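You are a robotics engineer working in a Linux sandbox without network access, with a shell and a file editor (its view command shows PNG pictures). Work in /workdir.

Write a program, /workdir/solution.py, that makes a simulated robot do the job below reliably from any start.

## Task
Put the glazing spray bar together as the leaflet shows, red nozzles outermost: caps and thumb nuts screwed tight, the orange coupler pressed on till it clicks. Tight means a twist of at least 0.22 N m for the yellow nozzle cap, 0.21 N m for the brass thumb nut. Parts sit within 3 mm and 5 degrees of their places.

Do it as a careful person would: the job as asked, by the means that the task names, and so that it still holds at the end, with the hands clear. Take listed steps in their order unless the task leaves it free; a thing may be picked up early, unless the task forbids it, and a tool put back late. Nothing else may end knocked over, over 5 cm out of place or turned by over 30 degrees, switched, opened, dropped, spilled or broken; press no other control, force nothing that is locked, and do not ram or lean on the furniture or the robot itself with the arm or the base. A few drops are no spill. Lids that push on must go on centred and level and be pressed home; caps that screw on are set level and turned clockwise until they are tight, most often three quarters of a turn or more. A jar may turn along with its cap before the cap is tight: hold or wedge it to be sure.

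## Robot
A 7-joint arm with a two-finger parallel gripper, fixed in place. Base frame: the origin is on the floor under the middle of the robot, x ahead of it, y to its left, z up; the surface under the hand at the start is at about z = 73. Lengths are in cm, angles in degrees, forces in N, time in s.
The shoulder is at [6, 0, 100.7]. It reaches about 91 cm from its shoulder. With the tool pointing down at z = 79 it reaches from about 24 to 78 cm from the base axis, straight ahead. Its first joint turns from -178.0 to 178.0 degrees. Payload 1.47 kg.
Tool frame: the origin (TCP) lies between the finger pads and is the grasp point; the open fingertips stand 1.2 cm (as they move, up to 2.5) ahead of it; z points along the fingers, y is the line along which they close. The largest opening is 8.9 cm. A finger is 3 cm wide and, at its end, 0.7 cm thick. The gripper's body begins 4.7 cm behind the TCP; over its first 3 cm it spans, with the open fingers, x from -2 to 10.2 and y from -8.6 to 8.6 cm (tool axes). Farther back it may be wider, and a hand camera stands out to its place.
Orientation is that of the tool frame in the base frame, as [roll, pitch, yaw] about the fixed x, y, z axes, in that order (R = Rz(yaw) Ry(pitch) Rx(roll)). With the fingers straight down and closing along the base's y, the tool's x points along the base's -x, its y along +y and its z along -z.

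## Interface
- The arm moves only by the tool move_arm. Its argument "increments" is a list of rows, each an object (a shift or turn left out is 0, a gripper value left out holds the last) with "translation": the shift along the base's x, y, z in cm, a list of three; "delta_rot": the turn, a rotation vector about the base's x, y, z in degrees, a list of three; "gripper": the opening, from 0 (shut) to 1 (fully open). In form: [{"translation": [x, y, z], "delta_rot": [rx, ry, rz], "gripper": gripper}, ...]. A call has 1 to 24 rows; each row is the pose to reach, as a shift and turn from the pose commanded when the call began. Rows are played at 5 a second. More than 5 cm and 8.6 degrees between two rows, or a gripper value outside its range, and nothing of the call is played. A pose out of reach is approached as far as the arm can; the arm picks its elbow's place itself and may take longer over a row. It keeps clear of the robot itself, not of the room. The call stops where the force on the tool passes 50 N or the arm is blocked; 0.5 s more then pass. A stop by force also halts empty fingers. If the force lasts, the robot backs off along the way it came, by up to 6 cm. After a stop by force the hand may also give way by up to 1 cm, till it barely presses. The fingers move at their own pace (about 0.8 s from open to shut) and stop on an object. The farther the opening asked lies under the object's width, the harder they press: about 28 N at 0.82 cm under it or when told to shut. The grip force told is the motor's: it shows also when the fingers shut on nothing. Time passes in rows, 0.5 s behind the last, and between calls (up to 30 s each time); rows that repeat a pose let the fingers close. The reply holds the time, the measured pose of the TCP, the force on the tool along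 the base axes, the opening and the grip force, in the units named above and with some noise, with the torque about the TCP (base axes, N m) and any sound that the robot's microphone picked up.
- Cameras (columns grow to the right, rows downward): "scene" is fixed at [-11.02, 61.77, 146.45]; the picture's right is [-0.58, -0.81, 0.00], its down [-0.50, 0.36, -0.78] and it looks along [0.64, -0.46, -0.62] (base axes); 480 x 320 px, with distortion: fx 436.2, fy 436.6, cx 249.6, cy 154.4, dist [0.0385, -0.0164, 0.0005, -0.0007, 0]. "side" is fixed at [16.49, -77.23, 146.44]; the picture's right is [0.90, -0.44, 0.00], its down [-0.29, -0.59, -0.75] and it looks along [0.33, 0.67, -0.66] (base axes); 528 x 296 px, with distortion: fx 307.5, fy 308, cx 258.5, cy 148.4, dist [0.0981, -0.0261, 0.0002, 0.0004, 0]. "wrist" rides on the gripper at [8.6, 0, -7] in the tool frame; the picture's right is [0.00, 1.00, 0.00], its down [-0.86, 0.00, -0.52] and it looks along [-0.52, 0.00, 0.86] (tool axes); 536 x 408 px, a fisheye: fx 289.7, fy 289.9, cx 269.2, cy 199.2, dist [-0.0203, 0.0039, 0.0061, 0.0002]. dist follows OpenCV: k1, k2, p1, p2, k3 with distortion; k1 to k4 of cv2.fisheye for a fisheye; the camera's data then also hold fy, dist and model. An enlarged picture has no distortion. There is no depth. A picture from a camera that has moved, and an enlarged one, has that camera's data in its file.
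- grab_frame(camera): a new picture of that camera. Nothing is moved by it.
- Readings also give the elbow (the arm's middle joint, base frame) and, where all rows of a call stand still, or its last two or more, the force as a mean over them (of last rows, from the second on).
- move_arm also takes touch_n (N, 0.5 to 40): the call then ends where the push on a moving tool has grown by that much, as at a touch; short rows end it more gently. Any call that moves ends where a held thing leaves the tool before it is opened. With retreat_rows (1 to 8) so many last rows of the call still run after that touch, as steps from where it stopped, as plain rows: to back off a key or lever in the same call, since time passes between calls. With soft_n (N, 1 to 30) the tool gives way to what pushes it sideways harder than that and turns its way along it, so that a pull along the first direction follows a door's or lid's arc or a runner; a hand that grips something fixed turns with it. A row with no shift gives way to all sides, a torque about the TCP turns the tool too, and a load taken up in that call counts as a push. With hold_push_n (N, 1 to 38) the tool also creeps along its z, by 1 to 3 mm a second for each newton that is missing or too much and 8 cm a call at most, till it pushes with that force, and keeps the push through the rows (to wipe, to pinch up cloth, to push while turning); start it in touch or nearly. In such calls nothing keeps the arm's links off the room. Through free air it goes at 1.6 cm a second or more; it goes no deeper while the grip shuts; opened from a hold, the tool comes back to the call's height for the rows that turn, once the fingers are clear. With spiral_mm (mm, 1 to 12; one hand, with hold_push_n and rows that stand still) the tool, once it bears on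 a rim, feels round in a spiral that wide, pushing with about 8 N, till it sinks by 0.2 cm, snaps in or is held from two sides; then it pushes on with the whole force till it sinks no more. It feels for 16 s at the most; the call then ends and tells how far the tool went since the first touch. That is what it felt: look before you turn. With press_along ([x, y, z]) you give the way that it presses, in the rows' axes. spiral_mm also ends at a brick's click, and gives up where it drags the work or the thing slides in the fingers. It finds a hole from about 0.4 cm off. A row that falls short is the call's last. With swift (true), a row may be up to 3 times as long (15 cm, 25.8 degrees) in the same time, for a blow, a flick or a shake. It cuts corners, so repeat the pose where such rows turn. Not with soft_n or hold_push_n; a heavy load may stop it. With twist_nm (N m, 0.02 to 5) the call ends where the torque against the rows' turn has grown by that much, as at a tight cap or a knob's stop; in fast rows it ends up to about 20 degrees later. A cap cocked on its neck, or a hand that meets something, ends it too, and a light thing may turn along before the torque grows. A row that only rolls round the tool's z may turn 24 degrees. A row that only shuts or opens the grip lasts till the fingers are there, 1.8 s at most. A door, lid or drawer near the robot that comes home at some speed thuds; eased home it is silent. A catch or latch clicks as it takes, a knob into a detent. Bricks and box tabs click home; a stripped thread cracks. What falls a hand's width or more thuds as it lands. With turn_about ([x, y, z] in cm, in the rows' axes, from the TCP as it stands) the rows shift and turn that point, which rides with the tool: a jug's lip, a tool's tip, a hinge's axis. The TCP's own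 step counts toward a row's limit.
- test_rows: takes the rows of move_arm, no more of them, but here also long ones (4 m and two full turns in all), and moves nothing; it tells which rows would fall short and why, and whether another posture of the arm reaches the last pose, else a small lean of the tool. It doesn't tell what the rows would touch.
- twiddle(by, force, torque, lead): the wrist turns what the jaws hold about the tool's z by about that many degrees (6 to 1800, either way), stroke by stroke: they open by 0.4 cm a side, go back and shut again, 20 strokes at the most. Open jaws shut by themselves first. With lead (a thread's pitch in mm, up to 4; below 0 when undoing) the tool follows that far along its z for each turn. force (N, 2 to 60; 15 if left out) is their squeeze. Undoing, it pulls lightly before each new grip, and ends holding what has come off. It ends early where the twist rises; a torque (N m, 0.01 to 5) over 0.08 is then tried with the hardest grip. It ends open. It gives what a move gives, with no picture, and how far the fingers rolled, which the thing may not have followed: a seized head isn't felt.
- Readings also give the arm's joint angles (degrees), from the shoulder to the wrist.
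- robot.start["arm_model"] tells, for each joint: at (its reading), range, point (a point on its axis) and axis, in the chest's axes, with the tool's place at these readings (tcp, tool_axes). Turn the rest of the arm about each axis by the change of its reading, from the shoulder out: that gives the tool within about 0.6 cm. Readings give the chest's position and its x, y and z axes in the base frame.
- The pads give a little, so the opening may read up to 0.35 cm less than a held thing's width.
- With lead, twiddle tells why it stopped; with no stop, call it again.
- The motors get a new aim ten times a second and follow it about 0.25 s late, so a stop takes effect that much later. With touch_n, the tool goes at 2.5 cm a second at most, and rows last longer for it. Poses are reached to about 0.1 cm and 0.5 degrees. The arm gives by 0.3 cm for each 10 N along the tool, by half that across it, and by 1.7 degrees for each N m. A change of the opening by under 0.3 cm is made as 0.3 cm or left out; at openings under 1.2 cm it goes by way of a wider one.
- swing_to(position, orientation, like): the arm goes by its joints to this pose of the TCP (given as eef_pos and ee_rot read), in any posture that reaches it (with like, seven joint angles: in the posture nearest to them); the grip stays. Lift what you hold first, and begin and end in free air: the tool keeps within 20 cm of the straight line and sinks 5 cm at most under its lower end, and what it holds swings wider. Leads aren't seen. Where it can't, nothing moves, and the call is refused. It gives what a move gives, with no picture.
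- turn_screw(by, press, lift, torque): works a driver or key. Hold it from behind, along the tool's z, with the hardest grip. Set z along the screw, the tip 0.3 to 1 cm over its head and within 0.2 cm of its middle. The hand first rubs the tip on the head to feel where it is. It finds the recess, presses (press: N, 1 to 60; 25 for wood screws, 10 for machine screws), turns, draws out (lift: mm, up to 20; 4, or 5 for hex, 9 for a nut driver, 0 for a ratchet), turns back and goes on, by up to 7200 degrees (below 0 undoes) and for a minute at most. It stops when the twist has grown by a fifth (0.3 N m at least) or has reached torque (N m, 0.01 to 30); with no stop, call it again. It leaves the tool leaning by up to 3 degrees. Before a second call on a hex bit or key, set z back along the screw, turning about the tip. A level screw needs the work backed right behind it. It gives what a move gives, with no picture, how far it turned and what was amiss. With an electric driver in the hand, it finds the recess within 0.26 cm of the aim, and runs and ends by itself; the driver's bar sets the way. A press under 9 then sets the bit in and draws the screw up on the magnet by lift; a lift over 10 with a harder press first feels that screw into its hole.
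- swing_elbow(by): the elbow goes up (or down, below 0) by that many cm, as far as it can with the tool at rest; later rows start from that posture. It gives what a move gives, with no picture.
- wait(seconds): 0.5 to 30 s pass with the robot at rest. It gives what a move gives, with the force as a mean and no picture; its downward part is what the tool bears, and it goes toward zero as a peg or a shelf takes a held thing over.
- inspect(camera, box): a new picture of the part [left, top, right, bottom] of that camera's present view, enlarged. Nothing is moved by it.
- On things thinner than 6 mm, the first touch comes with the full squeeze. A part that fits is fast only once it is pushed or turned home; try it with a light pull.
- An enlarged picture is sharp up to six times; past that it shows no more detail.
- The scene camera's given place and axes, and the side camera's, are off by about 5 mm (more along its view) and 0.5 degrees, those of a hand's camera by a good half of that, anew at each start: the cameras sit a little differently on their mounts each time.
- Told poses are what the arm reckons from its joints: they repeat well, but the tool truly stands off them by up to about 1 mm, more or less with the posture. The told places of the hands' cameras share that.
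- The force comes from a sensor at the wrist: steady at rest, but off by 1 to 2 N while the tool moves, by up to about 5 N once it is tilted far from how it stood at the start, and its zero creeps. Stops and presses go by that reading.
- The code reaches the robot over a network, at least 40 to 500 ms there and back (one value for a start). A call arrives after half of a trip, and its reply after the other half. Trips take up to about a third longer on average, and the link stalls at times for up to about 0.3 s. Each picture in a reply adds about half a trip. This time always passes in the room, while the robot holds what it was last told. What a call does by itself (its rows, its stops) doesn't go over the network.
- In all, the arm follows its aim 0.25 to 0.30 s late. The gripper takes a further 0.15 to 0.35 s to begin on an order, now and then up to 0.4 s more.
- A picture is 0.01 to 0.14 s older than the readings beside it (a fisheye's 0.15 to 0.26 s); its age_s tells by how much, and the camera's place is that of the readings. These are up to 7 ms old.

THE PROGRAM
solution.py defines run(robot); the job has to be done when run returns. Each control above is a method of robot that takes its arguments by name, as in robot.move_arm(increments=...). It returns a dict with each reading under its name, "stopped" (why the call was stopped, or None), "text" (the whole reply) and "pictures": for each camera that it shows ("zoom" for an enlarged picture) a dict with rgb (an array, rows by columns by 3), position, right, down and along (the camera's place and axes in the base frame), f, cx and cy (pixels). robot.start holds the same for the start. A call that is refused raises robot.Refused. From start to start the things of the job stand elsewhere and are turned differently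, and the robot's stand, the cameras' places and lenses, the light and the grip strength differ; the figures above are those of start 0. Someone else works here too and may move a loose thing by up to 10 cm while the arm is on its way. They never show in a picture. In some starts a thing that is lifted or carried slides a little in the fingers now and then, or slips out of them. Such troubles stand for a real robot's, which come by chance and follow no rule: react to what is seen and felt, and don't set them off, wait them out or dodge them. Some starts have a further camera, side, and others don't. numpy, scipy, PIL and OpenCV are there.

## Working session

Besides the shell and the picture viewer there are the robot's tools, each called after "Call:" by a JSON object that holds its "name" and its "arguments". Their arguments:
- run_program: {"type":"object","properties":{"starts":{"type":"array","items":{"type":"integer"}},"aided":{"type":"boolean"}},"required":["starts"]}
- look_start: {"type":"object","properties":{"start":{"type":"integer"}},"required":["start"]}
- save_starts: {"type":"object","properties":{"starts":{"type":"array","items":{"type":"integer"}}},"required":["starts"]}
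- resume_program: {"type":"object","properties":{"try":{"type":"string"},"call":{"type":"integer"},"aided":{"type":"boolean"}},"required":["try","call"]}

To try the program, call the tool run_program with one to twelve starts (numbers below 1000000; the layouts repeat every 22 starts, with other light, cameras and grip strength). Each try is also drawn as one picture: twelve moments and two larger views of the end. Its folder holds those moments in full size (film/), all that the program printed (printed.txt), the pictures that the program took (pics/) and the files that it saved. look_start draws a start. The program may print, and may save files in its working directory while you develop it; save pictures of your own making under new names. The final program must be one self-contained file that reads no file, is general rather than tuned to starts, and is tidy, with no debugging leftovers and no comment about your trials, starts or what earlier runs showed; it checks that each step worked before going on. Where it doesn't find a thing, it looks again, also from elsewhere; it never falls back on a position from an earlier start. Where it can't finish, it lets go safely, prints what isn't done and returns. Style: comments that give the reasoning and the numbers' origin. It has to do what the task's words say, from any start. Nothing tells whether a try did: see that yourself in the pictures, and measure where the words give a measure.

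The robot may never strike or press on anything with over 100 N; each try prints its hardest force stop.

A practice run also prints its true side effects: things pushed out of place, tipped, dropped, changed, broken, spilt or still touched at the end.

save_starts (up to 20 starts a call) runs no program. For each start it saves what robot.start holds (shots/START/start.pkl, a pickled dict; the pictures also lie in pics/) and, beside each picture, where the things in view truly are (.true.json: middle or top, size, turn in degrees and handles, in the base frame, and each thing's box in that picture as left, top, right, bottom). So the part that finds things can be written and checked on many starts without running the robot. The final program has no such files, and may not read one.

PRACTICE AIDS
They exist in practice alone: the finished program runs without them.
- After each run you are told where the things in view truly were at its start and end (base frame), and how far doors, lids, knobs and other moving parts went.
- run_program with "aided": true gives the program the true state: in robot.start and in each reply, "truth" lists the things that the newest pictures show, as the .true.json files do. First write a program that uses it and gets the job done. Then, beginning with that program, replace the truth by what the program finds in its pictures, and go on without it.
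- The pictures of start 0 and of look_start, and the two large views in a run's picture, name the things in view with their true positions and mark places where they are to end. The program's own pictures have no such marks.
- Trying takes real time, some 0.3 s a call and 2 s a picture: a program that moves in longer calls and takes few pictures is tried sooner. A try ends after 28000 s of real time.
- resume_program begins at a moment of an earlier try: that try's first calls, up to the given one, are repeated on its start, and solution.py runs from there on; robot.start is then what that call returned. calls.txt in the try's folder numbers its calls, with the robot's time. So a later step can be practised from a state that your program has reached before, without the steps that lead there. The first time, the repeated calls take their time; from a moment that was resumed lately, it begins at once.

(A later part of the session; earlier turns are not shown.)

```bash
cd /workdir && cat src/s9_job.py
```

```text
# ---------------------------------------------------------------- the job

# The task gives the table's height roughly; it is felt exactly before anything is touched.
TABLE_ABOUT = 73.0
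# Of a shape's edges, a right fit finds 0.55 to 0.9 in the picture and a wrong one under 0.4.
SEEN = 0.45
# The task asks for 0.22 and 0.21 N m. The pads slip from about 0.4 on.
TIGHT = 0.30
# A cap takes three turns and a nut six; nine are allowed. A row may turn by 8.6 degrees.
MOST_TURNING, ROW_TURN = 9 * 360, 8.4
# So many setbacks in a row on one part, and the job is given up.
PATIENCE = 8


class Job:
    def __init__(self, robot):
        self.kinematics = Kinematics(robot.start)
        self.room = Room(self.kinematics.shoulder)
        self.arm = Arm(robot, self.room, self.kinematics)
        self.planner = Planner(self.arm)
        self.first_views = [View(picture) for picture in robot.start["pictures"].values()]
        self.sights, self.surveys, self.calibrated = [], 0, False
        self.misses, self.grasp = [], None

    # ------------------------------------------------------------ looking

    def sweep(self):
        """Pictures from over the table, there and back. Each new sweep takes another line."""
        arm, room = self.arm, self.room
        inset, height, shift = ((20, 36, 0), (34, 33, 9), (12, 31, -9))[self.surveys % 3]
        self.surveys += 1
        if arm.opening < FULL_OPENING - 0.3:
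            arm.travel(self.planner.viewpoint(np.append(arm.pose.p[:2], room.z + 16)))
            arm.grip(FULL_OPENING)
        side = 1 if self.kinematics.roll(arm.pose) > 0 else -1
        stops = shift + np.linspace(-1, 1, 4) * (room.table_half[1] - 23)
        stops = stops[::1 if room.table.inner(arm.pose.p)[1] < 0 else -1]
        self.sights = []
        for way in (1, -1):
            for y in stops[::way]:
                place = room.table.outer([inset - room.table_half[0], y, height])
                # This high, the hand points straight down from 33 to 56 cm off the first joint.
                reach = across(place, room.shoulder)
                place += level(self.kinematics.bearing(place)) * (np.clip(reach, 33, 56) - reach)
                with suppress(NoWay):
                    arm.travel(Pose(place, hand_axes(room.table.yaw + 90 * side * way)))
                    self.sights.append((arm.frame(), arm.pose))
        if len(self.sights) < 4:
            raise Setback("the table couldn't be looked over")

    def read_sweep(self):
        """Find the big things first, then the small ones on what is left of the pictures."""
        room = self.room
        for view, tool in self.sights:
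            view.camera = tool * self.arm.mount
        room.tone = table_tone([view for view, _ in self.sights])
        chart = Chart(room, self.sights)
        (leaflet_merit, leaflet), (tray_merit, tray), (bar_merit, bar) = chart.leaflet(), chart.tray(), chart.bar()
        room.leaflet = leaflet if leaflet_merit > 0.55 else room.leaflet
        room.tray = tray if tray_merit > 0.55 else room.tray
        if bar_merit < 0.35:
            raise Setback("the bar wasn't found")
        if not room.bar or across(bar.p, room.bar.p) > 1 or abs(wrap(bar.yaw - room.bar.yaw)) > 3:
            room.bar = bar
        known = room.low_solids() + [solid for part in room.fitted for solid in part.solids()]
        room.loose = []
        if not any(part.kind is COVER for part in room.fitted):
            merit, cover = Chart(room, self.sights, known, room.leaflet).cover()
            if merit > 0.35:
                room.loose.append(Part(COVER, cover, False))
                known += room.loose[0].solids()
        for _, kind, place in Chart(room, self.sights, known, room.leaflet).spots():
            if all(across(place, part.middle) > 2.2 or part.kind.colour != kind.colour for part in room.fitted):
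                foot = np.append(place[:2], room.z + room.support(place))
                room.loose.append(Part(kind, Pose(foot), False))
        # Patches that came to nothing before are tried last.
        room.loose.sort(key=lambda part: sum(across(part.middle, place) < 2 for place in self.misses))

    def feel_table(self):
        arm, room = self.arm, self.room
        spots = self.planner.free_spots(room.bar.p)
        if not spots:
            raise Setback("no free place on the table")
        roll = np.clip(self.kinematics.roll(arm.pose), -120, 120)
        arm.travel(Pose(spots[0] + 7 * UP, hand_axes(self.kinematics.bearing(spots[0]) + roll)))
        arm.grip(2.0)
        arm.line(arm.pose.shifted(-3 * UP), touch_n=3)
        if not arm.stopped and arm.line(arm.pose.shifted(-3.5 * UP), 0.2, touch_n=2):
            raise Setback("the table wasn't felt")
        arm.rest()
        rise = UP * (arm.pose.p[2] - fingertip(arm.opening) - room.z)
        arm.line(arm.pose.shifted(6 * UP))
        arm.grip(FULL_OPENING)
        room.table, room.bar = room.table.shifted(rise), room.bar.shifted(rise)

    def calibrate(self):
        """Correct the hand camera's told place, which is 3 mm and 0.3 degrees off: seen from
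        many sides, the black seal ring on the housing has to stay in one place."""
        arm, room = self.arm, self.room
        ring, sights = room.bar * Pose(HOUSING_TOP * UP), []
        side = 1 if self.kinematics.roll(arm.pose) > 0 else -1
        # The hand's roll and lean, and where the ring then is in the tool frame.
        for roll, lean, place in ((140, 0, (3, 0, 16)), (140, 0, (0, 0, 7)), (140, 0, (7, 0, 7)),
                                  (140, 0, (2, 7, 7)), (140, 0, (2, -7, 7)), (90, -25, (0, 0, 7)),
                                  (90, 20, (0, 0, 8)), (45, 0, (0, 0, 7)), (-45, 0, (0, 0, 7)),
                                  (-140, 0, (0, 0, 7))):
            axes = hand_axes(self.kinematics.bearing(ring.p) + roll * side, lean)
            with suppress(NoWay):
                arm.travel(Pose(ring.p - axes @ place, axes), 1.5)
                view = arm.zoom(ring.p, 3.2 if sights else 4.5)
                found, merit = fit(view, HOUSING, ring, 1.0 if sights else 2.2, rise=0.6)
                if merit > 0.6:
                    sights.append((arm.pose, view.camera.inner(found.p)))
                    ring = Pose(found.p)
        if len(sights) < 5:
            raise Setback("the housing's ring wasn't seen")

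        def misfit(x):
            mount = arm.mount * Pose(x[:3], turn(x[3:6]))
            scatter = np.ravel([(tool * mount).outer(seen) - x[6:] for tool, seen in sights])
            return np.r_[scatter / 0.04, x[:6] / 0.3, (x[8] - room.z - HOUSING_TOP) / 0.07]

        x = least_squares(misfit, np.r_[np.zeros(6), ring.p]).x
        if np.abs(misfit(x)).max() > 6:
            raise Setback("the looks at the ring disagree")
        arm.mount = arm.mount * Pose(x[:3], turn(x[3:6]))
        room.bar = Pose(np.append(x[6:8], room.z), room.bar.R)
        self.calibrated = True

    def measure_bar(self):
        """The bar's exact place and heading, from whatever is topmost at its two ends."""
        room, ends = self.room, []
        for x in (0.0, PORTS_ALONG[-1]):
            stack = [seat for seat in room.seats if across(seat.home.p, [x, 0]) < 1]
            fitted = [seat for seat in stack if seat.done and seat.kind is not FILTER]
            shape, pose = (fitted[-1].kind.shape, fitted[-1].home) if fitted else (stack[0].mark, stack[0].mark_at)
            pose = room.bar * pose
            self.arm.travel(self.planner.viewpoint(pose.at(shape.height)))
            view = self.arm.zoom(pose.at(shape.height / 2), shape.radius + 2.2)
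            found, merit = fit(view, shape, pose, 1.8, screens=self.screens(pose, shape))
            if merit < SEEN:
                raise Setback("the bar isn't as expected")
            # Once work has begun, a difference within the parts' play is no sign of a move.
            play = 0.35 if fitted and fitted[-1].kind in (STRAINER, RED, GREEN) else 0.15
            same = room.seats[0].begun and across(found.p, pose.p) < play
            ends.append(pose.p if same else found.p)
        if abs(across(*ends) - PORTS_ALONG[-1]) > 0.4:
            raise Setback("the bar isn't as expected")
        room.bar = flat(np.append(ends[0][:2], room.z), heading(ends[1] - ends[0]))

    def screens(self, pose, shape):
        """The parts that may hide some of this shape from the camera."""
        screens = [(part.kind.shape, part.pose) for part in self.room.fitted
                   if across(part.pose.p, pose.p) < 7 and part.middle[2] > pose.p[2]
                   and np.linalg.norm(part.pose.p - pose.p) > 0.3]
        if self.arm.held:
            screens.append((self.arm.held.kind.shape, self.arm.pose * self.arm.hold))
        return screens

    def survey(self):
        room = self.room
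        if not room.table:
            room.table, room.table_half = find_table(self.first_views, TABLE_ABOUT, room.shoulder)
        self.sweep()
        if not self.calibrated:
            views = [view for view, _ in self.sights]
            room.table, room.table_half = find_table(views, room.z, room.shoulder)
            self.read_sweep()
            self.feel_table()
            self.calibrate()
        self.read_sweep()
        self.measure_bar()

    def look_at(self, part):
        """Examine a loose part from where the hand is; tells whether it is there."""
        view = self.arm.zoom(part.middle, 9.0 if part.kind is COVER else 3.6 - 0.8 * part.examined)
        merit, kind, pose = examine(view, part, self.room)
        if merit > SEEN:
            part.kind, part.pose, part.examined = kind, pose, True
            self.room.note(part)
        return merit > SEEN

    def look_at_held(self):
        """Measure how the part sits in the fingers, where it may have slid; tells if that worked."""
        arm, kind = self.arm, self.arm.held.kind
        arm.rest()
        expected = arm.pose * arm.hold
        view = arm.zoom(expected.at(kind.height / 2), 8.0 if kind is COVER else kind.radius + 1.2)
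        spread = [0.2, 0.05, 0.3, 1, 4, 3 if kind is COVER else 0]
        found = []
        for slid in (0.0, 0.2, 0.4, 0.65, 0.9):
            guess = expected.shifted(-slid * UP)
            found.append(refine(view, kind.shape, guess, spread, axes=arm.pose.R, reaches=(14, 9, 5, 3, 2, 2)))
        pose, merit = max(found, key=lambda result: result[1])
        if merit > SEEN:
            arm.hold = arm.pose.inverse() * pose
        return merit > SEEN

    def look_at_seat(self, seat):
        """The pose of the part on this seat, seen from up to three sides; None if it isn't there."""
        arm, kind, home = self.arm, seat.kind, self.room.bar * seat.home
        top = home.at(kind.height)
        for roll in (None, 60, -60):
            if roll or np.linalg.norm(top - arm.pose.p) > 9:
                arm.travel(self.planner.viewpoint(top, roll))
            view = arm.zoom(home.at(kind.height * 0.7), 8.0 if kind is COVER else kind.radius + 1.3)
            screens = self.screens(home, kind.shape)
            pose, merit = max((fit(view, kind.shape, home.shifted(high * UP), 0.4, 0.25, 3, screens)
                               for high in (0.0, 0.6, 1.3)), key=lambda result: result[1])
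            if merit > SEEN and colour_share(view, colour_masks(view, self.room.tone), kind, pose) > 0.15:
                return pose
        return None

    def check(self, seat):
        """Look whether the part sits where it should; the task allows 3 mm and 5 degrees.
        A part that was felt or heard to go fast can't have left, even if glare hides it."""
        pose, home = self.look_at_seat(seat), self.room.bar * seat.home
        if pose:
            sits = across(pose.p, home.p) < 0.35 and abs(pose.p[2] - home.p[2]) < 0.3 and pose.tilt < 5
            seat.done = sits and seat.fast == seat.fastens
        else:
            seat.done = seat.fast
        return pose

    # ------------------------------------------------------------ taking and leaving parts

    def close_in(self, part, kind):
        """Examine the part from ever better places, till the hand hovers over its grasp.
        Returns None if it is of another kind, or if there is no grasp."""
        arm = self.arm
        for looks in range(4):
            grasp = self.planner.grasp(part)
            if looks and not grasp:
                break
            hover = backed_off(grasp.pose) if grasp else self.planner.viewpoint(part.middle)
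            if looks and np.linalg.norm(hover.p - arm.pose.p) < 1.5 and turn_between(hover, arm.pose) < 16:
                break
            arm.travel(hover)
            if looks == 3:
                break
            if grasp:
                arm.grip(grasp.opening)
            if not self.look_at(part):
                self.misses.append(part.middle)
                raise Setback(f"the {kind.name} isn't where it was")
            if part.kind is not kind:
                return None
        return grasp

    def grab(self, part, grasp):
        """Take hold of the part and lift it; tells whether it came."""
        arm = self.arm
        if abs(arm.opening - grasp.opening) > 0.25:
            arm.grip(grasp.opening)
        if arm.line(backed_off(grasp.pose, 0.7), touch_n=4):
            arm.line(grasp.pose, 0.4, touch_n=3)
        if np.linalg.norm(arm.pose.p - grasp.pose.p) > 0.3:
            raise Setback(f"the fingers met something on their way to the {part.kind.name}")
        arm.grip(0)
        if abs(arm.opening - grasp.width) > 0.45:
            raise Setback(f"the fingers missed the {part.kind.name}")
        self.room.loose.remove(part)
        self.grasp = grasp
        arm.held, arm.held_width, arm.hold = part, arm.opening, arm.pose.inverse() * part.pose
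        # The fingers have centred it between them.
        arm.hold.p[1] -= arm.hold.at(part.kind.height / 2)[1]
        return self.lift()

    def lift(self):
        """Straight up, gently at first: a part that is fast to the bar mustn't take the bar along."""
        arm = self.arm
        return arm.line(arm.pose.shifted(1.0 * UP), 0.25, touch_n=6) and arm.line(
            arm.pose.shifted(4.0 * UP), 0.5, touch_n=6)

    def let_go(self):
        arm = self.arm
        part, arm.held = arm.held, None
        if part:
            part.pose = arm.pose * arm.hold
        if arm.squeeze > 3:
            arm.grip(arm.opening + 1.1)
        arm.line(backed_off(arm.pose), 1.0, touch_n=8)
        return part

    def put_down(self):
        """Set the held part on a free place of the table, in the way that its grasp was meant for."""
        arm = self.arm
        self.look_at_held()
        pose = self.planner.put_down(self.grasp.lean_after or 0, self.grasp.drop)
        arm.travel(pose.shifted(4.5 * UP))
        if arm.line(pose.shifted(1.5 * UP), touch_n=3):
            arm.line(pose.shifted(-0.1 * UP), 0.2, touch_n=2)
        self.room.note(self.let_go())

    def pick_up(self, kind):
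        """End with a part of this kind held upright along the tool's axis; tells whether it is
        lifted, which it isn't if it is stuck."""
        passed = []
        for _ in range(12):
            # From afar, brass nuts and yellow caps look alike.
            part = next((part for part in self.room.loose if part not in passed and (
                part.kind is kind or not part.examined and part.kind.colour == kind.colour == "yellow")), None)
            if not part:
                break
            try:
                grasp = self.close_in(part, kind)
            except NoWay:
                grasp = None
            if not grasp:
                passed.append(part)
                continue
            lifted = self.grab(part, grasp)
            if grasp.lean_after is None or not lifted:
                return lifted
            self.put_down()
        raise Setback(f"no {kind.name} was found that could be picked up")

    # ------------------------------------------------------------ fitting parts

    def hover(self, seat, rolls):
        """Carry the part to over its seat, with the hand at one of these rolls."""
        arm, kind, home = self.arm, seat.kind, self.room.bar * seat.home
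        bearing = self.kinematics.bearing(home.p)
        if kind is COVER:
            yaws = arm.pose.yaw + home.yaw - (arm.pose * arm.hold).yaw + np.array([0, 180])
            yaw = min(yaws, key=lambda y: abs(wrap(y - bearing) - np.mean(rolls)))
        elif seat.thread or kind is STRAINER:
            # Screwing starts from this end. The arm's errors repeat for the same posture, so
            # what is learnt about a port with the strainer then holds for the cap.
            yaw = bearing + rolls[-1]
        else:
            yaw = bearing + np.clip(self.kinematics.roll(arm.pose), rolls[0], rolls[-1])
        axes = hand_axes(yaw)
        # A little back from the seat, the held part doesn't hide it from the camera.
        foot = np.append(home.p[:2], self.room.z + seat.mouth + 3.0) - kind.radius * level(yaw)
        arm.travel(Pose(foot - axes @ arm.hold.p, axes))

    def aim(self, seat):
        """The part's home as seen from here. Seat and held part are measured with the same
        camera from nearly the same pose, so that the arm's and the camera's errors cancel."""
        expected = self.room.bar * seat.mark_at
        view = self.arm.zoom(expected.at(seat.mark.height / 2), seat.mark.radius + 1.1)
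        mark, merit = fit(view, seat.mark, expected, 0.45, rise=0.1, screens=self.screens(expected, seat.mark))
        shift = mark.p - expected.p
        if merit < SEEN or across(mark.p, expected.p) > 0.45:
            raise Setback(f"the {seat.kind.name}'s seat isn't as expected")
        if seat.kind is STRAINER:
            seat.port_error = shift
        elif seat.kind is CAP:
            # The nozzle hides the port, and has 2 mm of play on it.
            shift = seat.under.under.port_error
        return (self.room.bar * seat.home).shifted(shift)

    def tool_for(self, home):
        """The tool's pose that has the held part at home, upright, and the cover's holes on the studs."""
        arm = self.arm
        if not self.look_at_held() or angle_between(arm.hold.axis, -UP) > 10:
            raise Setback(f"the {arm.held.kind.name} doesn't sit in the fingers as it should")
        held = arm.pose * arm.hold
        spin = swing(held.axis, UP)
        if arm.held.kind is COVER:
            spin = turn(UP * wrap(2 * (home.yaw - held.yaw)) / 2) @ spin
        axes = spin @ arm.pose.R
        return Pose(home.p - axes @ arm.hold.p, axes)

    def sink(self, seat, goal):
        """Straight down by feel; returns how far over the start of its fastening the part stopped."""
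        arm = self.arm
        for touch in (3, 10, 20):
            arm.line(goal.shifted(-0.2 * UP), 0.2, touch_n=touch)
            arm.rest()
            short = arm.pose.p[2] - goal.p[2]
            # Only a part that is well inside its seat, where it may rub or tug, is pushed harder.
            if seat.fastens or not 0.15 < short < seat.mouth - seat.home.p[2] - 0.35:
                break
        return short

    def lower(self, seat, home):
        """Bring the part down onto its seat. If it meets a rim, feel round for the way in."""
        arm, home = self.arm, home.shifted(seat.thread * UP)
        over = UP * (seat.mouth - seat.home.p[2] - seat.thread + 0.5)
        arm.line(self.tool_for(home).shifted(over), 1.0, touch_n=4)
        goal = self.tool_for(home)
        for _ in range(2):
            if across((arm.pose * arm.hold).p, home.p) < 0.05 and turn_between(arm.pose, goal) < 0.8:
                break
            arm.line(goal.shifted(over))
            arm.rest()
        for angle in (0, 180, 90, 270, 45, 225, 135, 315, None):
            short = self.sink(seat, goal)
            # The coupler's catch holds it 2 mm high till it is pressed.
            if short < (0.55 if seat.kind is COUPLER else 0.25):
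                return
            if angle is not None:
                goal = self.tool_for(home).shifted(0.14 * level(angle))
                arm.line(arm.pose.shifted(0.3 * UP))
                arm.line(goal.shifted(UP * (short + 0.3)))
        raise Setback(f"the {seat.kind.name} didn't go in")

    def stroke(self, angle, axis, **guards):
        """Roll the hand about the upright through axis; clockwise from above is below zero."""
        arm, count = self.arm, int(np.ceil(abs(angle) / ROW_TURN))
        before = arm.pose.yaw
        arm.rows([{"delta_rot": [0.0, 0.0, angle * (i + 1) / count]} for i in range(count)],
                 turn_about=[*(axis - arm.pose.p)[:2].tolist(), 0.0], **guards)
        return angle + wrap(arm.pose.yaw - before - angle)

    def tighten(self, axis, zero):
        """Degree by degree, till the twist read at rest is enough. Where the pads ride over a rib
        of the knurl it sags for up to 30 degrees; only if it stays away is the part still running."""
        arm, slack = self.arm, 0
        for _ in range(45):
            twist = arm.torque[2] - zero
            slack = slack + 1 if twist < 0.08 else 0
            if twist >= TIGHT or slack > 12:
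                break
            self.stroke(-1.0, axis)
        return arm.torque[2] - zero >= TIGHT

    def screw(self, seat, rolls):
        """Turn the held part clockwise, stroke by stroke; tells whether it was felt to come tight."""
        arm, turned = self.arm, 0.0
        axis, zero, width = (arm.pose * arm.hold).p, arm.torque[2], arm.held_width
        # From here on the part belongs to the bar and mustn't be lifted. A light push starts the thread.
        arm.held, push = None, {"hold_push_n": 4}
        while turned < MOST_TURNING:
            angle = max(rolls[0] + 20 - self.kinematics.roll(arm.pose), -24 * ROW_TURN)
            turned -= self.stroke(min(angle, -10), axis, twist_nm=0.14, **push)
            if (arm.stopped or arm.torque[2] - zero > 0.12) and self.tighten(axis, zero):
                return True
            arm.grip(width + 1.0)
            self.stroke(np.clip(rolls[-1] - self.kinematics.roll(arm.pose), 1, 24 * ROW_TURN), axis)
            zero, push = arm.torque[2], {}
            arm.grip(0)
        return False

    def press(self):
        """Push down, 4 N harder at each step, and tell whether the coupler was heard to click.
        That takes up to 35 N; the arm stops at 50. The arm bends sideways under such a load
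        (0.15 mm a newton), which each step makes up for, so that the push stays straight."""
        arm = self.arm
        zero, clicked = arm.force, False
        for _ in range(30):
            push = arm.force - zero
            if clicked or push[2] > 43:
                break
            arm.rows([{"translation": [*(0.012 * push[:2]).tolist(), -0.12]}] * 2)
            clicked = any(sound in arm.text for sound in ("snap", "click"))
            if arm.stopped:
                break
        arm.rows([{"translation": ((arm.force - zero) * [0.012, 0.012, 0.025]).tolist()}] * 2)
        return clicked

    def fit_part(self, seat):
        arm, kind = self.arm, seat.kind
        # After a setback the part may be on its seat already, rightly or wrongly.
        pose = seat.begun and self.check(seat)
        if seat.done:
            return
        if pose:
            self.room.note(Part(kind, pose))
        lifted = self.pick_up(kind)
        home = self.room.bar * seat.home
        rolls = self.planner.free_rolls(home.at(arm.hold.p[2]), arm.held_width + 1.1)
        if lifted:
            self.hover(seat, rolls)
            seat.begun, seat.fast = True, False
            self.lower(seat, self.aim(seat))
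        elif across(arm.pose.p, home.p) > 0.6:
            raise Setback(f"the {kind.name} is stuck")
        if seat.fastens:
            seat.fast = self.screw(seat, rolls) if seat.thread else self.press()
        self.let_go()
        self.check(seat)
        if not seat.done:
            raise Setback(f"the {kind.name} doesn't sit right")

    # ------------------------------------------------------------ the whole

    def clear_hand(self):
        """Whatever a setback left behind: end with the hand empty and over everything low."""
        arm = self.arm
        if arm.held and self.lift():
            self.put_down()
        elif arm.held or self.room.table and arm.pose.p[2] < self.room.z + 16:
            self.let_go()

    def work(self):
        """Fit part after part. After any setback, look the whole table over again."""
        setbacks, lost = 0, True
        for _ in range(80):
            seat = next((seat for seat in self.room.seats if not seat.done), None)
            if not seat or setbacks > PATIENCE:
                break
            self.planner.setbacks = setbacks
            try:
                if lost:
                    self.clear_hand()
                    self.survey()
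                    lost = False
                self.fit_part(seat)
                setbacks = 0
            except (Setback, self.arm.robot.Refused) as why:
                print(f"Setback: {why}.")
                setbacks, lost = setbacks + 1, True

    def withdraw(self):
        arm = self.arm
        with suppress(Setback, arm.robot.Refused):
            self.clear_hand()
        arm.line(arm.pose.shifted(6 * UP), touch_n=6)


def run(robot):
    job = Job(robot)
    job.work()
    job.withdraw()
    undone = [seat.kind.name for seat in job.room.seats if not seat.done]
    print("Not done: " + ", ".join(undone) + "." if undone else "The spray bar is put together.")
```

```bash
cd /workdir && cat src/s7_arm.py src/s8_plan.py
```

```text
# ---------------------------------------------------------------- driving the arm

class Setback(Exception):
    """A step didn't go as it should. The caller looks again and has another go."""


class NoWay(Setback):
    """The arm can't get to a pose, and hasn't moved into trouble."""


class Arm:
    """The robot's calls, with the newest readings kept at hand."""

    def __init__(self, robot, room, kinematics):
        self.robot, self.room, self.kinematics = robot, room, kinematics
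        self.held = self.hold = self.held_width = None
        self.read(robot.start)
        self.lens = robot.start["pictures"]["wrist"]
        self.mount = self.pose.inverse() * View(self.lens).camera

    def read(self, reply):
        self.pose = Pose(reply["eef_pos"], Rotation.from_euler("xyz", reply["ee_rot"], degrees=True).as_matrix())
        self.joints = np.array(reply["joint angles"], float)
        self.opening, self.squeeze = reply["grip_width"], reply["grip_force"]
        self.force = np.array(reply["force"], float)
        self.torque = np.array(reply["wrist_torque"], float)
        self.stopped, self.text = reply.get("stopped"), reply.get("text", "")
        self.still = False
        # The pads give by up to 0.35 cm; fingers that are closer than that have lost the part.
        if self.held and self.opening < self.held_width - 0.5:
            name, self.held = self.held.kind.name, None
            raise Setback(f"the {name} slipped out of the fingers")

    def rest(self):
        """The arm creeps on for a moment after a move, and pictures lag the readings."""
        if not self.still:
            self.read(self.robot.wait(seconds=0.5))
            self.still = True

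    def frame(self):
        self.rest()
        picture = self.robot.grab_frame(camera="wrist")["pictures"]["wrist"]
        return View(picture, self.pose * self.mount)

    def zoom(self, point, radius):
        """An enlarged picture that takes in this radius round the point."""
        self.rest()
        wide = View(self.lens, self.pose * self.mount)
        half = int(np.clip(radius * wide.scale(point), 42, 200))
        middle = np.clip(wide.project(point).round(), half, wide.size - half).astype(int)
        box = np.r_[middle - half, middle + half].tolist()
        return View(self.robot.inspect(camera="wrist", box=box)["pictures"]["zoom"], wide.camera)

    def rows(self, rows, **guards):
        self.read(self.robot.move_arm(increments=rows, **guards))

    def line(self, goal, step=2.0, **guards):
        """Straight to the goal; tells whether it got there without a stop."""
        shift, spin = goal.p - self.pose.p, turn_vector(goal.R @ self.pose.R.T)
        count = int(min(24, max(np.linalg.norm(shift) / step, np.linalg.norm(spin) / 6) + 1))
        self.rows([{"translation": (shift * share).tolist(), "delta_rot": (spin * share).tolist()}
                   for share in np.arange(1, count + 1) / count], **guards)
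        return not self.stopped

    def grip(self, opening):
        self.rows([{"gripper": float(np.clip(opening / FULL_OPENING, 0, 1))}] * 2)

    def outline(self, opening):
        """Points of the hand and of what it holds, in the tool frame."""
        points = hand_points(opening)
        if self.held:
            kind = self.held.kind
            length = STUD_SPAN + 1.2 if kind is COVER else kind.radius
            box = lattice((-kind.radius, kind.radius), (-length, length), (0, kind.height), 1.3)
            points = np.vstack([points, self.hold.outer(box)])
        return points

    def links_gap(self, joints):
        """How far wrist and forearm keep from the table and from tall things."""
        tool, joint_at, _ = self.kinematics.forward(joints)
        links = np.vstack([np.linspace(tool.at(-19), joint_at[5], 3), np.linspace(joint_at[5], joint_at[3], 6)])
        return min(distances(links, self.room.tall_solids()).min(), links[:, 2].min() - self.room.z) - ARM_RADIUS

    def gap(self, joints, outline, solids):
        """How far the arm in this posture keeps from the solids and from the table."""
        hand = self.kinematics.forward(joints)[0].outer(outline)
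        return min(distances(hand, solids).min(), hand[:, 2].min() - self.room.z, self.links_gap(joints))

    def stations(self, pose):
        """Waypoints that lead from this pose up over the bar, and in from the leaflet."""
        bearing, reach = self.kinematics.bearing(pose.p), across(pose.p, self.kinematics.shoulder)
        straight = hand_axes(bearing + self.kinematics.roll(pose))
        for height, draw_in, axes in ((18, 0, pose.R), (22, 0, pose.R), (19, 9, pose.R),
                                      (22, 18, straight), (36, 14, straight)):
            place = self.kinematics.shoulder + level(bearing) * max(reach - draw_in, min(reach, 34))
            place[2] = self.room.z + height
            # A part that slips on the way has to land on the table.
            if not self.held or not draw_in or self.room.on_table(place, 4):
                yield Pose(place, axes)

    def route(self, goal, joints):
        """The shortest chain of waypoints whose joint moves keep clear."""
        solids, outline = self.room.solids(), self.outline(self.opening)
        nodes = [(self.pose, self.joints), (goal, joints)]
        for pose in (*self.stations(self.pose), *self.stations(goal)):
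            posture = self.kinematics.solve(pose, 3)
            if posture is not None:
                nodes.append((pose, posture))
        postures = np.array([node[1] for node in nodes])
        gaps = [self.gap(posture, outline, solids) for posture in postures[:2]] + [9] * len(nodes)
        # cm that the hand's far points go for a degree of each joint
        travel = (np.abs(postures[:, None] - postures) * [1.0, 1.0, 0.6, 0.8, 0.4, 0.5, 0.2]).max(2)
        cost, checked = travel + 8.0, set()
        while True:
            before = shortest_path(cost, return_predecessors=True, indices=0)[1]
            if before[1] < 0:
                return None
            stops = [1]
            while stops[0]:
                stops.insert(0, before[stops[0]])
            for a, b in zip(stops, stops[1:]):
                if (a, b) not in checked:
                    checked.add((a, b))
                    need = min(1.8, gaps[a] - 0.3, gaps[b] - 0.3)
                    way = np.linspace(postures[a], postures[b], int(travel[a, b] / 2) + 3)[1:]
                    if any(self.gap(posture, outline, solids) < need for posture in way):
                        cost[a, b] = 0
                        break
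            else:
                return [nodes[i] for i in stops[1:]]

    def travel(self, goal, leeway=0.0):
        """Through free air to the goal, where the arm has to keep this gap."""
        joints = self.kinematics.solve(goal, 3)
        fine = joints is not None and self.gap(joints, self.outline(self.opening), self.room.solids()) > leeway
        route = fine and self.route(goal, joints)
        if not route:
            raise NoWay("no free way for the arm")
        for pose, posture in route:
            angles = Rotation.from_matrix(pose.R).as_euler("xyz", degrees=True)
            try:
                self.read(self.robot.swing_to(position=pose.p.tolist(), orientation=angles.tolist(),
                                              like=posture.tolist()))
            except self.robot.Refused:
                raise NoWay("the arm refused a move") from None
            if np.linalg.norm(self.pose.p - pose.p) > 1.0:
                raise Setback("the arm was stopped on its way")


# ---------------------------------------------------------------- choosing grasps and places

PAD_HALF = 1.5
# Leaning farther, the camera (32 degrees) or the hand's body (-62) would meet the table.
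LEANS = range(-62, 33, 2)


def backed_off(pose, share=1.0):
    """The pose from which the hand looks at a part and closes in on it."""
    return pose.shifted(share * (2.5 * UP - 3.0 * pose.axis))


class Grasp:
    """The tool's pose round a part of this width. Unless the part can go straight to its
    seat, it is put down again with the hand at lean_after, from drop cm over the table."""

    def __init__(self, pose, width, merit=0.0, lean_after=None, drop=0.0):
        self.pose, self.width, self.merit = pose, width, merit
        self.lean_after, self.drop = lean_after, drop
        self.opening = width + 1.1


def upright_grasps(part, lean):
    """Along the part's axis, or leaning, which adds reach; then only the pad's lower corner
    goes round the part."""
    kind, width = part.kind, 2 * part.kind.girth
    for yaw in range(0, 360, 15):
        axes = swing(UP, part.pose.axis) @ hand_axes(yaw, lean)
        side = np.sign(lean)
        corner = part.pose.at(kind.tips) + 0.6 * side * level(yaw)
        pose = Pose(corner - axes @ [PAD_HALF * side, 0, fingertip(width)], axes)
        # With the fingers along the cover's length, the camera sees both of its holes.
        merit = 0.5 * abs(axes[:, 1] @ part.pose.R[:, 1]) if kind is COVER else 0.0
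        yield Grasp(pose, width, merit, lean or None)


def turning_grasps(part, rest):
    """Across a toppled part, such that a change of the hand's lean brings it to the tilt rest."""
    kind, pose, width = part.kind, part.pose, 2 * part.kind.radius
    change, floor = pose.tilt - rest, pose.p[2] - kind.foot_height(pose.tilt)
    if pose.tilt > 168:
        ways = [(yaw, side) for yaw in range(0, 360, 30) for side in (1, -1)]
    else:
        ways = [(heading(pose.axis), 1), (heading(pose.axis) + 180, -1)]
    # Where the part meets the pad: along its band, across the pad, and back from the tip.
    low, high = kind.band[0] + 0.15, kind.band[1] - 0.15
    along, x, depth = (a.ravel() for a in np.meshgrid(
        np.linspace(low, high, 5), np.linspace(-1.15, 1.15, 24), np.linspace(0.25, 1.0, 7)))

    def corner_height(lean, tilt):
        sine, cosine = np.sin(np.radians(lean)), np.cos(np.radians(lean))
        return (kind.foot_height(tilt) + along * np.cos(np.radians(tilt))
                - PAD_HALF * abs(sine) + x * sine - depth * cosine)

    for yaw, side in ways:
        for lean in LEANS[::1 if change > 75 else 3]:
            after = lean - side * change
            if not LEANS[0] <= after <= LEANS[-1]:
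                continue
            drop = np.maximum(0.25 - corner_height(after, rest), 0)
            merit = np.minimum(depth, PAD_HALF - np.abs(x)) - drop - 0.1 * np.abs(along - (low + high) / 2)
            # A part that is to stand may fall no more than 3 mm; one that is to lie, 15.
            merit[(corner_height(lean, pose.tilt) < 0.25) | (drop > (0.3 if rest < 60 else 1.5))] = -9
            i = merit.argmax()
            if merit[i] > -9:
                axes = hand_axes(yaw, lean)
                tool = Pose(pose.at(along[i]) - axes @ [x[i], 0, fingertip(width) - depth[i]], axes)
                yield Grasp(tool, width, merit[i] - 0.004 * (abs(lean) + abs(after)), after, drop[i])


def endwise_grasps(part):
    """By the two ends of a lying part, to fetch it from where its sides can't be reached."""
    kind, floor = part.kind, part.pose.p[2] - part.kind.foot_height(part.pose.tilt)
    width = kind.height * np.sin(np.radians(part.pose.tilt))
    for yaw in heading(part.pose.axis) + np.array([90, -90]):
        for lean in (0, -15, 15, -28, 28):
            for side in (1, -1) if lean == 0 else (np.sign(lean),):
                axes = hand_axes(yaw, lean)
                corner = np.append(part.middle[:2], floor + 0.25) + 0.7 * side * level(yaw)
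                pose = Pose(corner - axes @ [PAD_HALF * side, 0, fingertip(width)], axes)
                grasp = Grasp(pose, width, -0.01 * abs(lean), lean)
                grasp.opening += 0.6
                yield grasp


class Planner:
    """Picks, among possible poses of the hand, those that the arm reaches with room to spare."""

    def __init__(self, arm):
        self.arm, self.room, self.kinematics = arm, arm.room, arm.kinematics
        self.setbacks = 0

    def whim(self, angle):
        """A cost that grows with each setback and points another way, so that no choice is made twice."""
        return 0.12 * min(self.setbacks, 4) * (1 + np.cos(np.radians(angle - 137.5 * self.setbacks)))

    def leeway(self, pose, outline, solids):
        """The least gap on the way in to this pose, up to 1.2 cm; below 0 if it can't be had."""
        ends = [self.kinematics.solve(backed_off(pose, share)) for share in (1, 0)]
        if any(joints is None for joints in ends) or pose.outer(outline)[:, 2].min() < self.room.z + 0.1:
            return -1.0
        gaps = [distances(backed_off(pose, share).outer(outline), solids).min() for share in (0, 0.25, 0.55, 1)]
        return min(1.2, self.arm.links_gap(ends[1]), *gaps)

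    def effort(self, pose):
        """A small cost for rolling the hand far, and for ending near the wrist's limit."""
        roll = self.kinematics.roll(pose)
        return (0.0015 * abs(roll - self.kinematics.roll(self.arm.pose)) + 0.001 * max(abs(roll) - 120, 0)
                + self.whim(pose.yaw))

    def best_grasp(self, grasps, part):
        solids, best = self.room.solids([part]), (-9.0, None)
        for grasp in grasps:
            for narrower in (0.0, 0.55):
                gap = self.leeway(grasp.pose, hand_points(grasp.opening - narrower), solids)
                if not -0.5 < gap <= 0.1:
                    break
            merit = gap + grasp.merit - narrower - self.effort(grasp.pose)
            if gap > 0.1 and merit > best[0]:
                grasp.opening -= narrower
                best = merit, grasp
        return best[1]

    def gaining_grasp(self, part):
        """A grasp with which the part goes to its seat, or is put down more upright."""
        if part.pose.tilt < 30:
            return self.best_grasp(upright_grasps(part, 0), part)
        for rest in part.kind.rests:
            if rest < part.pose.tilt - 25:
                grasp = self.best_grasp(turning_grasps(part, rest), part)
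                if grasp:
                    return grasp
        return None

    def fetching_grasp(self, part):
        """A grasp that just moves the part, as it lies, to where there is more room."""
        if part.pose.tilt < 30:
            families = [chain(upright_grasps(part, -lean), upright_grasps(part, min(lean, LEANS[-1])))
                        for lean in (12, 20, 28, 38)]
        else:
            families = [turning_grasps(part, part.pose.tilt), endwise_grasps(part)]
        return next(filter(None, (self.best_grasp(family, part) for family in families)), None)

    def grasp(self, part):
        return self.gaining_grasp(part) or self.fetching_grasp(part)

    def viewpoint(self, point, roll=None):
        """A pose from which the camera has a close and steep view of the point."""
        solids, outline = self.room.solids(), self.arm.outline(self.arm.opening)
        bearing = self.kinematics.bearing(point)
        roll = self.kinematics.roll(self.arm.pose) if roll is None else roll
        for distance, lean in product((8, 13, 20), (0, -20, 20, -38)):
            for turned in sorted(range(-150, 151, 30), key=lambda r: abs(r - roll)):
                axes = hand_axes(bearing + turned, lean)
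                pose = Pose(point - axes @ [2, 0, distance], axes)
                joints = self.kinematics.solve(pose)
                if joints is not None and self.arm.gap(joints, outline, solids) > 2:
                    return pose
        raise NoWay("no place to look from")

    def free_spots(self, near):
        """Bare places on the table within easy reach: the roomiest and nearest first."""
        room = self.room
        x, y = room.table_half - 9
        spots = room.table.outer(lattice((-x, x), (-y, y), (0, 0), 3.0))
        reach = np.linalg.norm((spots - room.shoulder)[:, :2], axis=1)
        spots = spots[(reach > 38) & (reach < 62)]
        gaps = distances(spots + UP, room.solids())
        merit = np.minimum(gaps, 8) - 0.05 * np.linalg.norm(spots - near, axis=1)
        kept = []
        for i in np.argsort(5 * self.whim(9 * spots[:, 0] + 7 * spots[:, 1]) - merit):
            if gaps[i] > 3 and all(across(spots[i], spot) > 6 for spot in kept):
                kept.append(spots[i])
        return kept[:12]

    def put_down(self, lean, drop):
        """The tool's pose that sets the held part on the table, ready for its next grasp."""
        arm, kind = self.arm, self.arm.held.kind
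        solids, outline, second_best = self.room.solids(), hand_points(arm.opening + 1.1), None
        for spot in self.free_spots(arm.pose.p):
            poses = []
            for yaw in range(0, 360, 20):
                part = Pose(np.zeros(3), hand_axes(yaw, lean)) * arm.hold
                shift = spot - part.at(kind.height / 2)
                shift[2] = spot[2] + drop + kind.foot_height(part.tilt) - part.p[2]
                pose = Pose(shift, hand_axes(yaw, lean))
                # A fingertip that would be the lowest thing lets the part fall that much farther.
                poses.append(pose.shifted(UP * max(0, spot[2] + 0.2 - pose.outer(outline)[:, 2].min())))
            for pose in sorted(poses, key=self.effort):
                if self.leeway(pose, outline, solids) > 1.0:
                    second_best = second_best or pose
                    if self.gaining_grasp(Part(kind, pose * arm.hold)):
                        return pose
        if not second_best:
            raise Setback("no free place on the table")
        return second_best

    def free_rolls(self, point, opening):
        """The longest run of rolls in which the hand, fingers down at point, is clear."""
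        bearing, runs = self.kinematics.bearing(point), [[]]
        for roll in range(-135, 136, 15):
            pose = Pose(point, hand_axes(bearing + roll))
            if self.leeway(pose, hand_points(opening), self.room.tall_solids()) > 0.8:
                runs[-1].append(roll)
            else:
                runs.append([])
        run = max(runs, key=len)
        if len(run) < 3:
            raise Setback("no room for the hand at the bar")
        return run
```

```bash
cd /workdir && cat src/s0_head.py src/s1_math.py src/s2_shapes.py src/s2b_parts.py src/s5_kin.py
```

```text
"""Puts the glazing spray bar together in the leaflet's order."""

from contextlib import suppress
from copy import copy
from functools import cached_property
from itertools import chain, product

import cv2
import numpy as np
from scipy.ndimage import gaussian_filter, maximum_filter
from scipy.optimize import least_squares
from scipy.sparse.csgraph import shortest_path
from scipy.spatial.transform import Rotation


# ---------------------------------------------------------------- small maths

UP = np.array([0.0, 0.0, 1.0])


def unit(v):
    return v / max(np.linalg.norm(v), 1e-12)


def wrap(angle):
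    return (angle + 180.0) % 360.0 - 180.0


def heading(v):
    return np.degrees(np.arctan2(v[1], v[0]))


def level(angle):
    """The horizontal unit vector with this heading."""
    return np.array([np.cos(np.radians(angle)), np.sin(np.radians(angle)), 0.0])


def turn(vector):
    """Rotation matrix of a rotation vector in degrees."""
    return cv2.Rodrigues(np.radians(np.asarray(vector, float)))[0]


def turn_vector(matrix):
    return Rotation.from_matrix(matrix).as_rotvec(degrees=True)


def angle_between(a, b):
    return np.degrees(np.arctan2(np.linalg.norm(np.cross(a, b)), np.dot(a, b)))


def swing(a, b):
    """The least rotation that takes direction a to direction b."""
    axis = np.cross(a, b)
    if np.linalg.norm(axis) < 1e-9:
        axis = np.cross(a, [0.6, 0.8, 0.0])
    return turn(unit(axis) * angle_between(a, b))


def across(a, b):
    """Horizontal distance."""
    return float(np.hypot(a[0] - b[0], a[1] - b[1]))


class Pose:
    """A frame: origin p and axes R. A part's z runs up its axis from its foot."""

    def __init__(self, p, R=None):
        self.p = np.array(p, float)
        self.R = np.eye(3) if R is None else np.array(R, float)

    def __mul__(self, other):
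        return Pose(self.p + self.R @ other.p, self.R @ other.R)

    def inverse(self):
        return Pose(-self.R.T @ self.p, self.R.T)

    def outer(self, points):
        return np.asarray(points, float) @ self.R.T + self.p

    def inner(self, points):
        return (np.asarray(points, float) - self.p) @ self.R

    def shifted(self, by):
        return Pose(self.p + by, self.R)

    def at(self, height):
        return self.p + height * self.axis

    @property
    def axis(self):
        return self.R[:, 2]

    @property
    def tilt(self):
        return angle_between(self.axis, UP)

    @property
    def yaw(self):
        return heading(self.R[:, 0])


def turn_between(a, b):
    return np.linalg.norm(turn_vector(a.R @ b.R.T))


def flat(p, yaw=0.0):
    return Pose(p, turn(UP * yaw))


def hand_axes(yaw, lean=0.0):
    """Fingers down, camera towards heading yaw. lean > 0 tips the camera's side down."""
    return turn(UP * yaw) @ np.diag([1.0, -1.0, -1.0]) @ turn([0.0, -lean, 0.0])


# ---------------------------------------------------------------- shapes

def circle(radius, height, centre=(0.0, 0.0), start=0.0, end=360.0):
    """Points and tangents along a level arc."""
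    count = max(6, int((end - start) / 360 * (24 + 30 * radius)))
    t = np.radians(start + (end - start) * (np.arange(count) + 0.5) / count)
    c, s = np.cos(t), np.sin(t)
    return (np.c_[centre[0] + radius * c, centre[1] + radius * s, 0 * t + height],
            np.c_[-s, c, 0 * t])


def segment(a, b, pitch=0.14):
    """Points and tangents along a straight edge."""
    a, b = np.array(a, float), np.array(b, float)
    count = max(2, int(np.linalg.norm(b - a) / pitch))
    t = (np.arange(count)[:, None] + 0.5) / count
    return a + t * (b - a), np.tile(unit(b - a), (count, 1))


def joined(pieces):
    return np.vstack([p[0] for p in pieces]), np.vstack([p[1] for p in pieces])


class Turned:
    """A turned part. section is its outline as (radius, height) corners, going up the
    outside and down the bore; a corner with a third entry shows no clean edge."""

    CELL = 0.01

    def __init__(self, section, more=()):
        self.section = np.array([c[:2] for c in section], float)
        self.radius, self.height = self.section.max(0)
        self.rims = joined([circle(*c) for c in section if len(c) == 2] + list(more))
        self.walls = [(a, b) for a, b in zip(self.section, self.section[1:]) if b[1] - a[1] > 0.25]
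        self.corner = np.array([0.0, self.section[:, 1].min()])
        cells = np.round((self.section - self.corner) / self.CELL).astype(np.int32)
        body = cv2.fillPoly(np.zeros(cells.max(0)[::-1] + 3, np.uint8), [cells], 1)
        self.body = cv2.erode(body, np.ones((5, 5), np.uint8))

    def edges(self, eye):
        """The rims, and the lines where the walls turn away from the eye."""
        pieces = [self.rims]
        for (r0, h0), (r1, h1) in self.walls:
            cosine = (r0 + (r1 - r0) / (h1 - h0) * (eye[2] - h0)) / (np.hypot(*eye[:2]) + 1e-9)
            if abs(cosine) < 0.9:
                for sign in (-1, 1):
                    out = level(heading(eye) + sign * np.degrees(np.arccos(cosine)))
                    pieces.append(segment(r0 * out + h0 * UP, r1 * out + h1 * UP))
        return joined(pieces)

    def hides(self, points, eye):
        way = eye - points
        way /= np.linalg.norm(way, axis=1, keepdims=True)
        steps = np.r_[0.04:0.4:0.04, 0.4:9.0:0.12]
        path = points[:, None] + way[:, None] * steps[None, :, None]
        places = np.dstack([np.hypot(path[..., 0], path[..., 1]), path[..., 2]])
        return sample(self.body, (places - self.corner) / self.CELL, True).any(1)


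# ---------------------------------------------------------------- the parts

# All sizes are in cm, measured on the parts in enlarged pictures.
DULL = "no clean edge"
STUD_SPAN = 6.08
PORTS_ALONG = (8.47, 14.97, 21.47, 27.97)
HOUSING_TOP, PORT_TOP, STUD_TOP = 6.1, 6.95, 7.65


def diamond(height):
    """The outline of the cover's plate, with its two holes."""
    hub, tip = 2.7, 1.14
    slant = np.degrees(np.arccos((hub - tip) / STUD_SPAN))
    pieces = []
    for yaw in (90.0, 270.0):
        end = STUD_SPAN * level(yaw)
        pieces += [circle(0.467, height, end), circle(tip, height, end, yaw - slant, yaw + slant),
                   circle(hub, height, start=yaw + slant, end=yaw + 180 - slant)]
        pieces += [segment(hub * out + height * UP, end + tip * out + height * UP)
                   for out in (level(yaw - slant), level(yaw + slant))]
    return pieces


def nozzle(height):
    return Turned([(0.45, 0), (0.45, 0.61, DULL), (1.013, 0.61), (1.013, 0.91), (0.653, 0.91),
                   (0.653, height - 0.16, DULL), (0.497, height), (0.15, height), (0.15, 0, DULL)])


class Kind:
    """A sort of part.

    Upright it is held at radius girth, with the fingertips at height tips over its foot.
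    Toppled it is held by its widest band, which lies between the two heights of band.
    rests are the tilts at which it can lie on the table.
    """

    def __init__(self, name, colour, section, girth, tips, band, rests):
        self.name, self.colour, self.shape = name, colour, section
        self.girth, self.tips, self.band, self.rests = girth, tips, band, rests
        self.height, self.radius = section.height, section.radius

    def foot_height(self, tilt):
        """How high its foot's middle is over the ground that it lies on with this tilt."""
        return (self.shape.section @ [np.sin(np.radians(tilt)), -np.cos(np.radians(tilt))]).max()


FILTER = Kind("white filter", "grey", Turned(
    [(1.505, 0), (1.505, 2.83, DULL), (1.552, 2.83), (1.552, 3.25), (1.45, 3.35), (1.19, 3.35),
     (1.19, 0.2, DULL), (0, 0.2, DULL), (0, 0, DULL)]), 1.55, 2.1, (1.0, 3.3), (0, 89, 180))
STRAINER = Kind("blue strainer", "blue", Turned(
    [(0.655, 0), (0.655, 1.78, DULL), (1.014, 1.78), (1.014, 2.63), (0.964, 2.68), (0.65, 2.68),
     (0.55, 2.58), (0.55, 0.2, DULL), (0, 0.2, DULL), (0, 0, DULL)]),
    1.01, 2.0, (1.8, 2.65), (0, 79, 90, 180))
RED = Kind("red nozzle", "red", nozzle(2.1), 0.65, 1.1, (0.6, 0.9), (0, 43, 109, 180))
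GREEN = Kind("green nozzle", "green", nozzle(2.37), 0.65, 1.1, (0.6, 0.9), (0, 43, 105, 180))
CAP = Kind("yellow cap", "yellow", Turned(
    [(1.697, 0), (1.697, 2.35, DULL), (1.498, 2.73), (0.748, 2.73), (0.748, 2.32),
     (1.2, 2.32, DULL), (1.2, 0)]), 1.75, 0.7, (0.3, 2.3), (0, 90, 180))
COVER = Kind("cover", "grey", Turned(
    [(2.04, 0, DULL), (2.04, 0.5, DULL), (2.04, 1.8, DULL), (1.855, 1.98), (0.69, 1.98, DULL),
     (0.69, 3.2, DULL), (0.55, 3.38), (0.427, 3.38), (0.427, 0, DULL)], diamond(0.5)),
    2.04, 0.75, (0.5, 1.8), (0,))
NUT = Kind("brass nut", "yellow", Turned(
    [(0.9, 0, DULL), (0.9, 0.63, DULL), (1.47, 0.63), (1.47, 1.72, DULL), (1.39, 1.8),
     (0.485, 1.8), (0.485, 0)]), 1.47, 0.5, (0.6, 1.7), (0, 45, 90, 180))
# Held by its barbs, the coupler has the fingertips over its shoulder, where they can push.
COUPLER = Kind("orange coupler", "orange", Turned(
    [(1.25, 0), (1.3, 0.05, DULL), (1.3, 1.9, DULL), (1.1, 2.2), (0.56, 2.2), (0.56, 2.63, DULL),
     (0.66, 2.63), (0.56, 3.13, DULL), (0.66, 3.13), (0.56, 3.63, DULL), (0.66, 3.63), (0.49, 4.2),
     (0.35, 4.2), (0.35, 2, DULL), (0.74, 2, DULL), (0.74, 0.1), (0.84, 0)]),
    0.66, 2.4, (0.3, 1.9), (0, 90))

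# The openings and studs of the bar, each with its origin in its top face.
HOUSING = Turned([(2.137, 0), (1.929, 0), (1.64, 0), (1.64, -0.01, DULL)])
PORT = Turned([(1.15, -1.2, DULL), (1.15, -0.2, DULL), (1.034, 0), (0.84, 0), (0.75, -0.125),
               (0.75, -1.2, DULL)])
STUD = Turned([(0.4, -0.9, DULL), (0.4, -0.12, DULL), (0.295, 0), (0, 0, DULL), (0, -0.9, DULL)])


class Seat:
    """Where one part goes, in the bar's frame.

    home is the height of its foot when it is in place, thread how far screwing draws it
    down. The hand aims at the shape mark, which has its origin at the given height. under
    is the seat whose part this one covers.
    """

    def __init__(self, kind, x, y, home, mark, height, under=None, thread=0.0):
        self.kind, self.under, self.thread = kind, under, thread
        self.home, self.mark, self.mark_at = Pose([x, y, home]), mark, Pose([x, y, height])
        self.mouth = max(height + mark.height, under.home.p[2] + under.kind.height if under else 0)
        self.fastens = bool(thread) or kind is COUPLER
        self.begun = self.fast = self.done = False
        self.port_error = np.zeros(3)


def leaflet_steps():
    """The seats in the leaflet's order. The strainer's head rests on the port, the nozzle's
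    flange on the strainer, and the cap on that flange."""
    strainer_at = PORT_TOP - 1.78
    nozzle_at = strainer_at + STRAINER.height - 0.61
    cap_at = nozzle_at + 0.91 - 2.32
    cover_at = HOUSING_TOP + 0.05
    sieve = Seat(FILTER, 0, 0, HOUSING_TOP - 1.62, HOUSING, HOUSING_TOP)
    strainers = [Seat(STRAINER, x, 0, strainer_at, PORT, PORT_TOP) for x in PORTS_ALONG]
    nozzles = [Seat(kind, x, 0, nozzle_at, STRAINER.shape, strainer_at, under)
               for kind, x, under in zip((RED, GREEN, GREEN, RED), PORTS_ALONG, strainers)]
    caps = [Seat(CAP, x, 0, cap_at, under.kind.shape, nozzle_at, under, 0.53)
            for x, under in zip(PORTS_ALONG, nozzles)]
    cover = Seat(COVER, 0, 0, cover_at, HOUSING, HOUSING_TOP, sieve)
    nuts = [Seat(NUT, 0, y, HOUSING_TOP + 0.56, STUD, STUD_TOP, thread=0.6)
            for y in (-STUD_SPAN, STUD_SPAN)]
    coupler = Seat(COUPLER, 0, 0, HOUSING_TOP + 1.98, COVER.shape, cover_at, cover)
    return [sieve, *strainers, *nozzles, *caps, cover, *nuts, coupler]


# ---------------------------------------------------------------- the arm's geometry

class Kinematics:
    """The arm as robot.start["arm_model"] gives it."""

    def __init__(self, start):
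        model = start["arm_model"]
        chest = Pose(start["chest position"], np.array(start["chest axes"], float).T)
        self.at = np.array(model["at"], float)
        self.limits = np.array(model["range"], float)
        self.points = chest.outer(model["point"])
        self.axes = np.array([chest.R @ unit(np.array(a, float)) for a in model["axis"]])
        self.tool = chest * Pose(model["tcp"], Rotation.from_matrix(
            np.array(model["tool_axes"], float).T).as_matrix())
        self.shoulder = self.points[1]
        self.stretch = (np.linalg.norm(self.points[3] - self.shoulder)
                        + np.linalg.norm(self.points[5] - self.points[3]))

    def forward(self, joints):
        """The tool's pose, and each joint's point and axis."""
        moved, points, axes = Pose(np.zeros(3)), [], []
        for point, axis, by in zip(self.points, self.axes, joints - self.at):
            points.append(moved.outer(point))
            axes.append(moved.R @ axis)
            R = turn(axis * by)
            moved = moved * Pose(point - R @ point, R)
        return moved * self.tool, np.array(points), np.array(axes)

    def bearing(self, point):
        return heading(point - self.shoulder)

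    def roll(self, pose):
        """The camera's heading from straight outward. Joint 7 ends near +-175 of this."""
        return wrap(heading(swing(pose.axis, -UP) @ pose.R[:, 0]) - self.bearing(pose.p))

    def solve(self, pose, spare=10.0):
        """Joints for this pose with the elbow straight up, or None.

        Holding joint 3 at zero keeps the elbow high over the table, and makes the arm's
        small errors repeat. spare (degrees) is left at each joint's end for later steps.
        """
        free = [0, 1, 3, 4, 5, 6]
        joints = np.array([self.bearing(pose.p), 20.0, 0.0, 100.0, 0.0, 60.0, -self.roll(pose)])
        for _ in range(25):
            tool, points, axes = self.forward(joints)
            miss = np.r_[pose.p - tool.p, 20 * np.radians(turn_vector(pose.R @ tool.R.T))]
            if np.linalg.norm(miss) < 0.03:
                inside = np.minimum(joints - self.limits[:, 0], self.limits[:, 1] - joints)
                bent = np.linalg.norm(points[5] - self.shoulder) < self.stretch - 0.6
                fine = inside[6] > spare and inside.min() > 4 and abs(joints[4]) < 110
                return joints if fine and bent else None
            J = np.c_[np.cross(axes, tool.p - points), 20 * axes][free].T
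            step = np.degrees(np.linalg.solve(J.T @ J + 0.5 * np.eye(6), J.T @ miss))
            joints[free] += step * min(1.0, 25.0 / np.abs(step).max())
        return None
```

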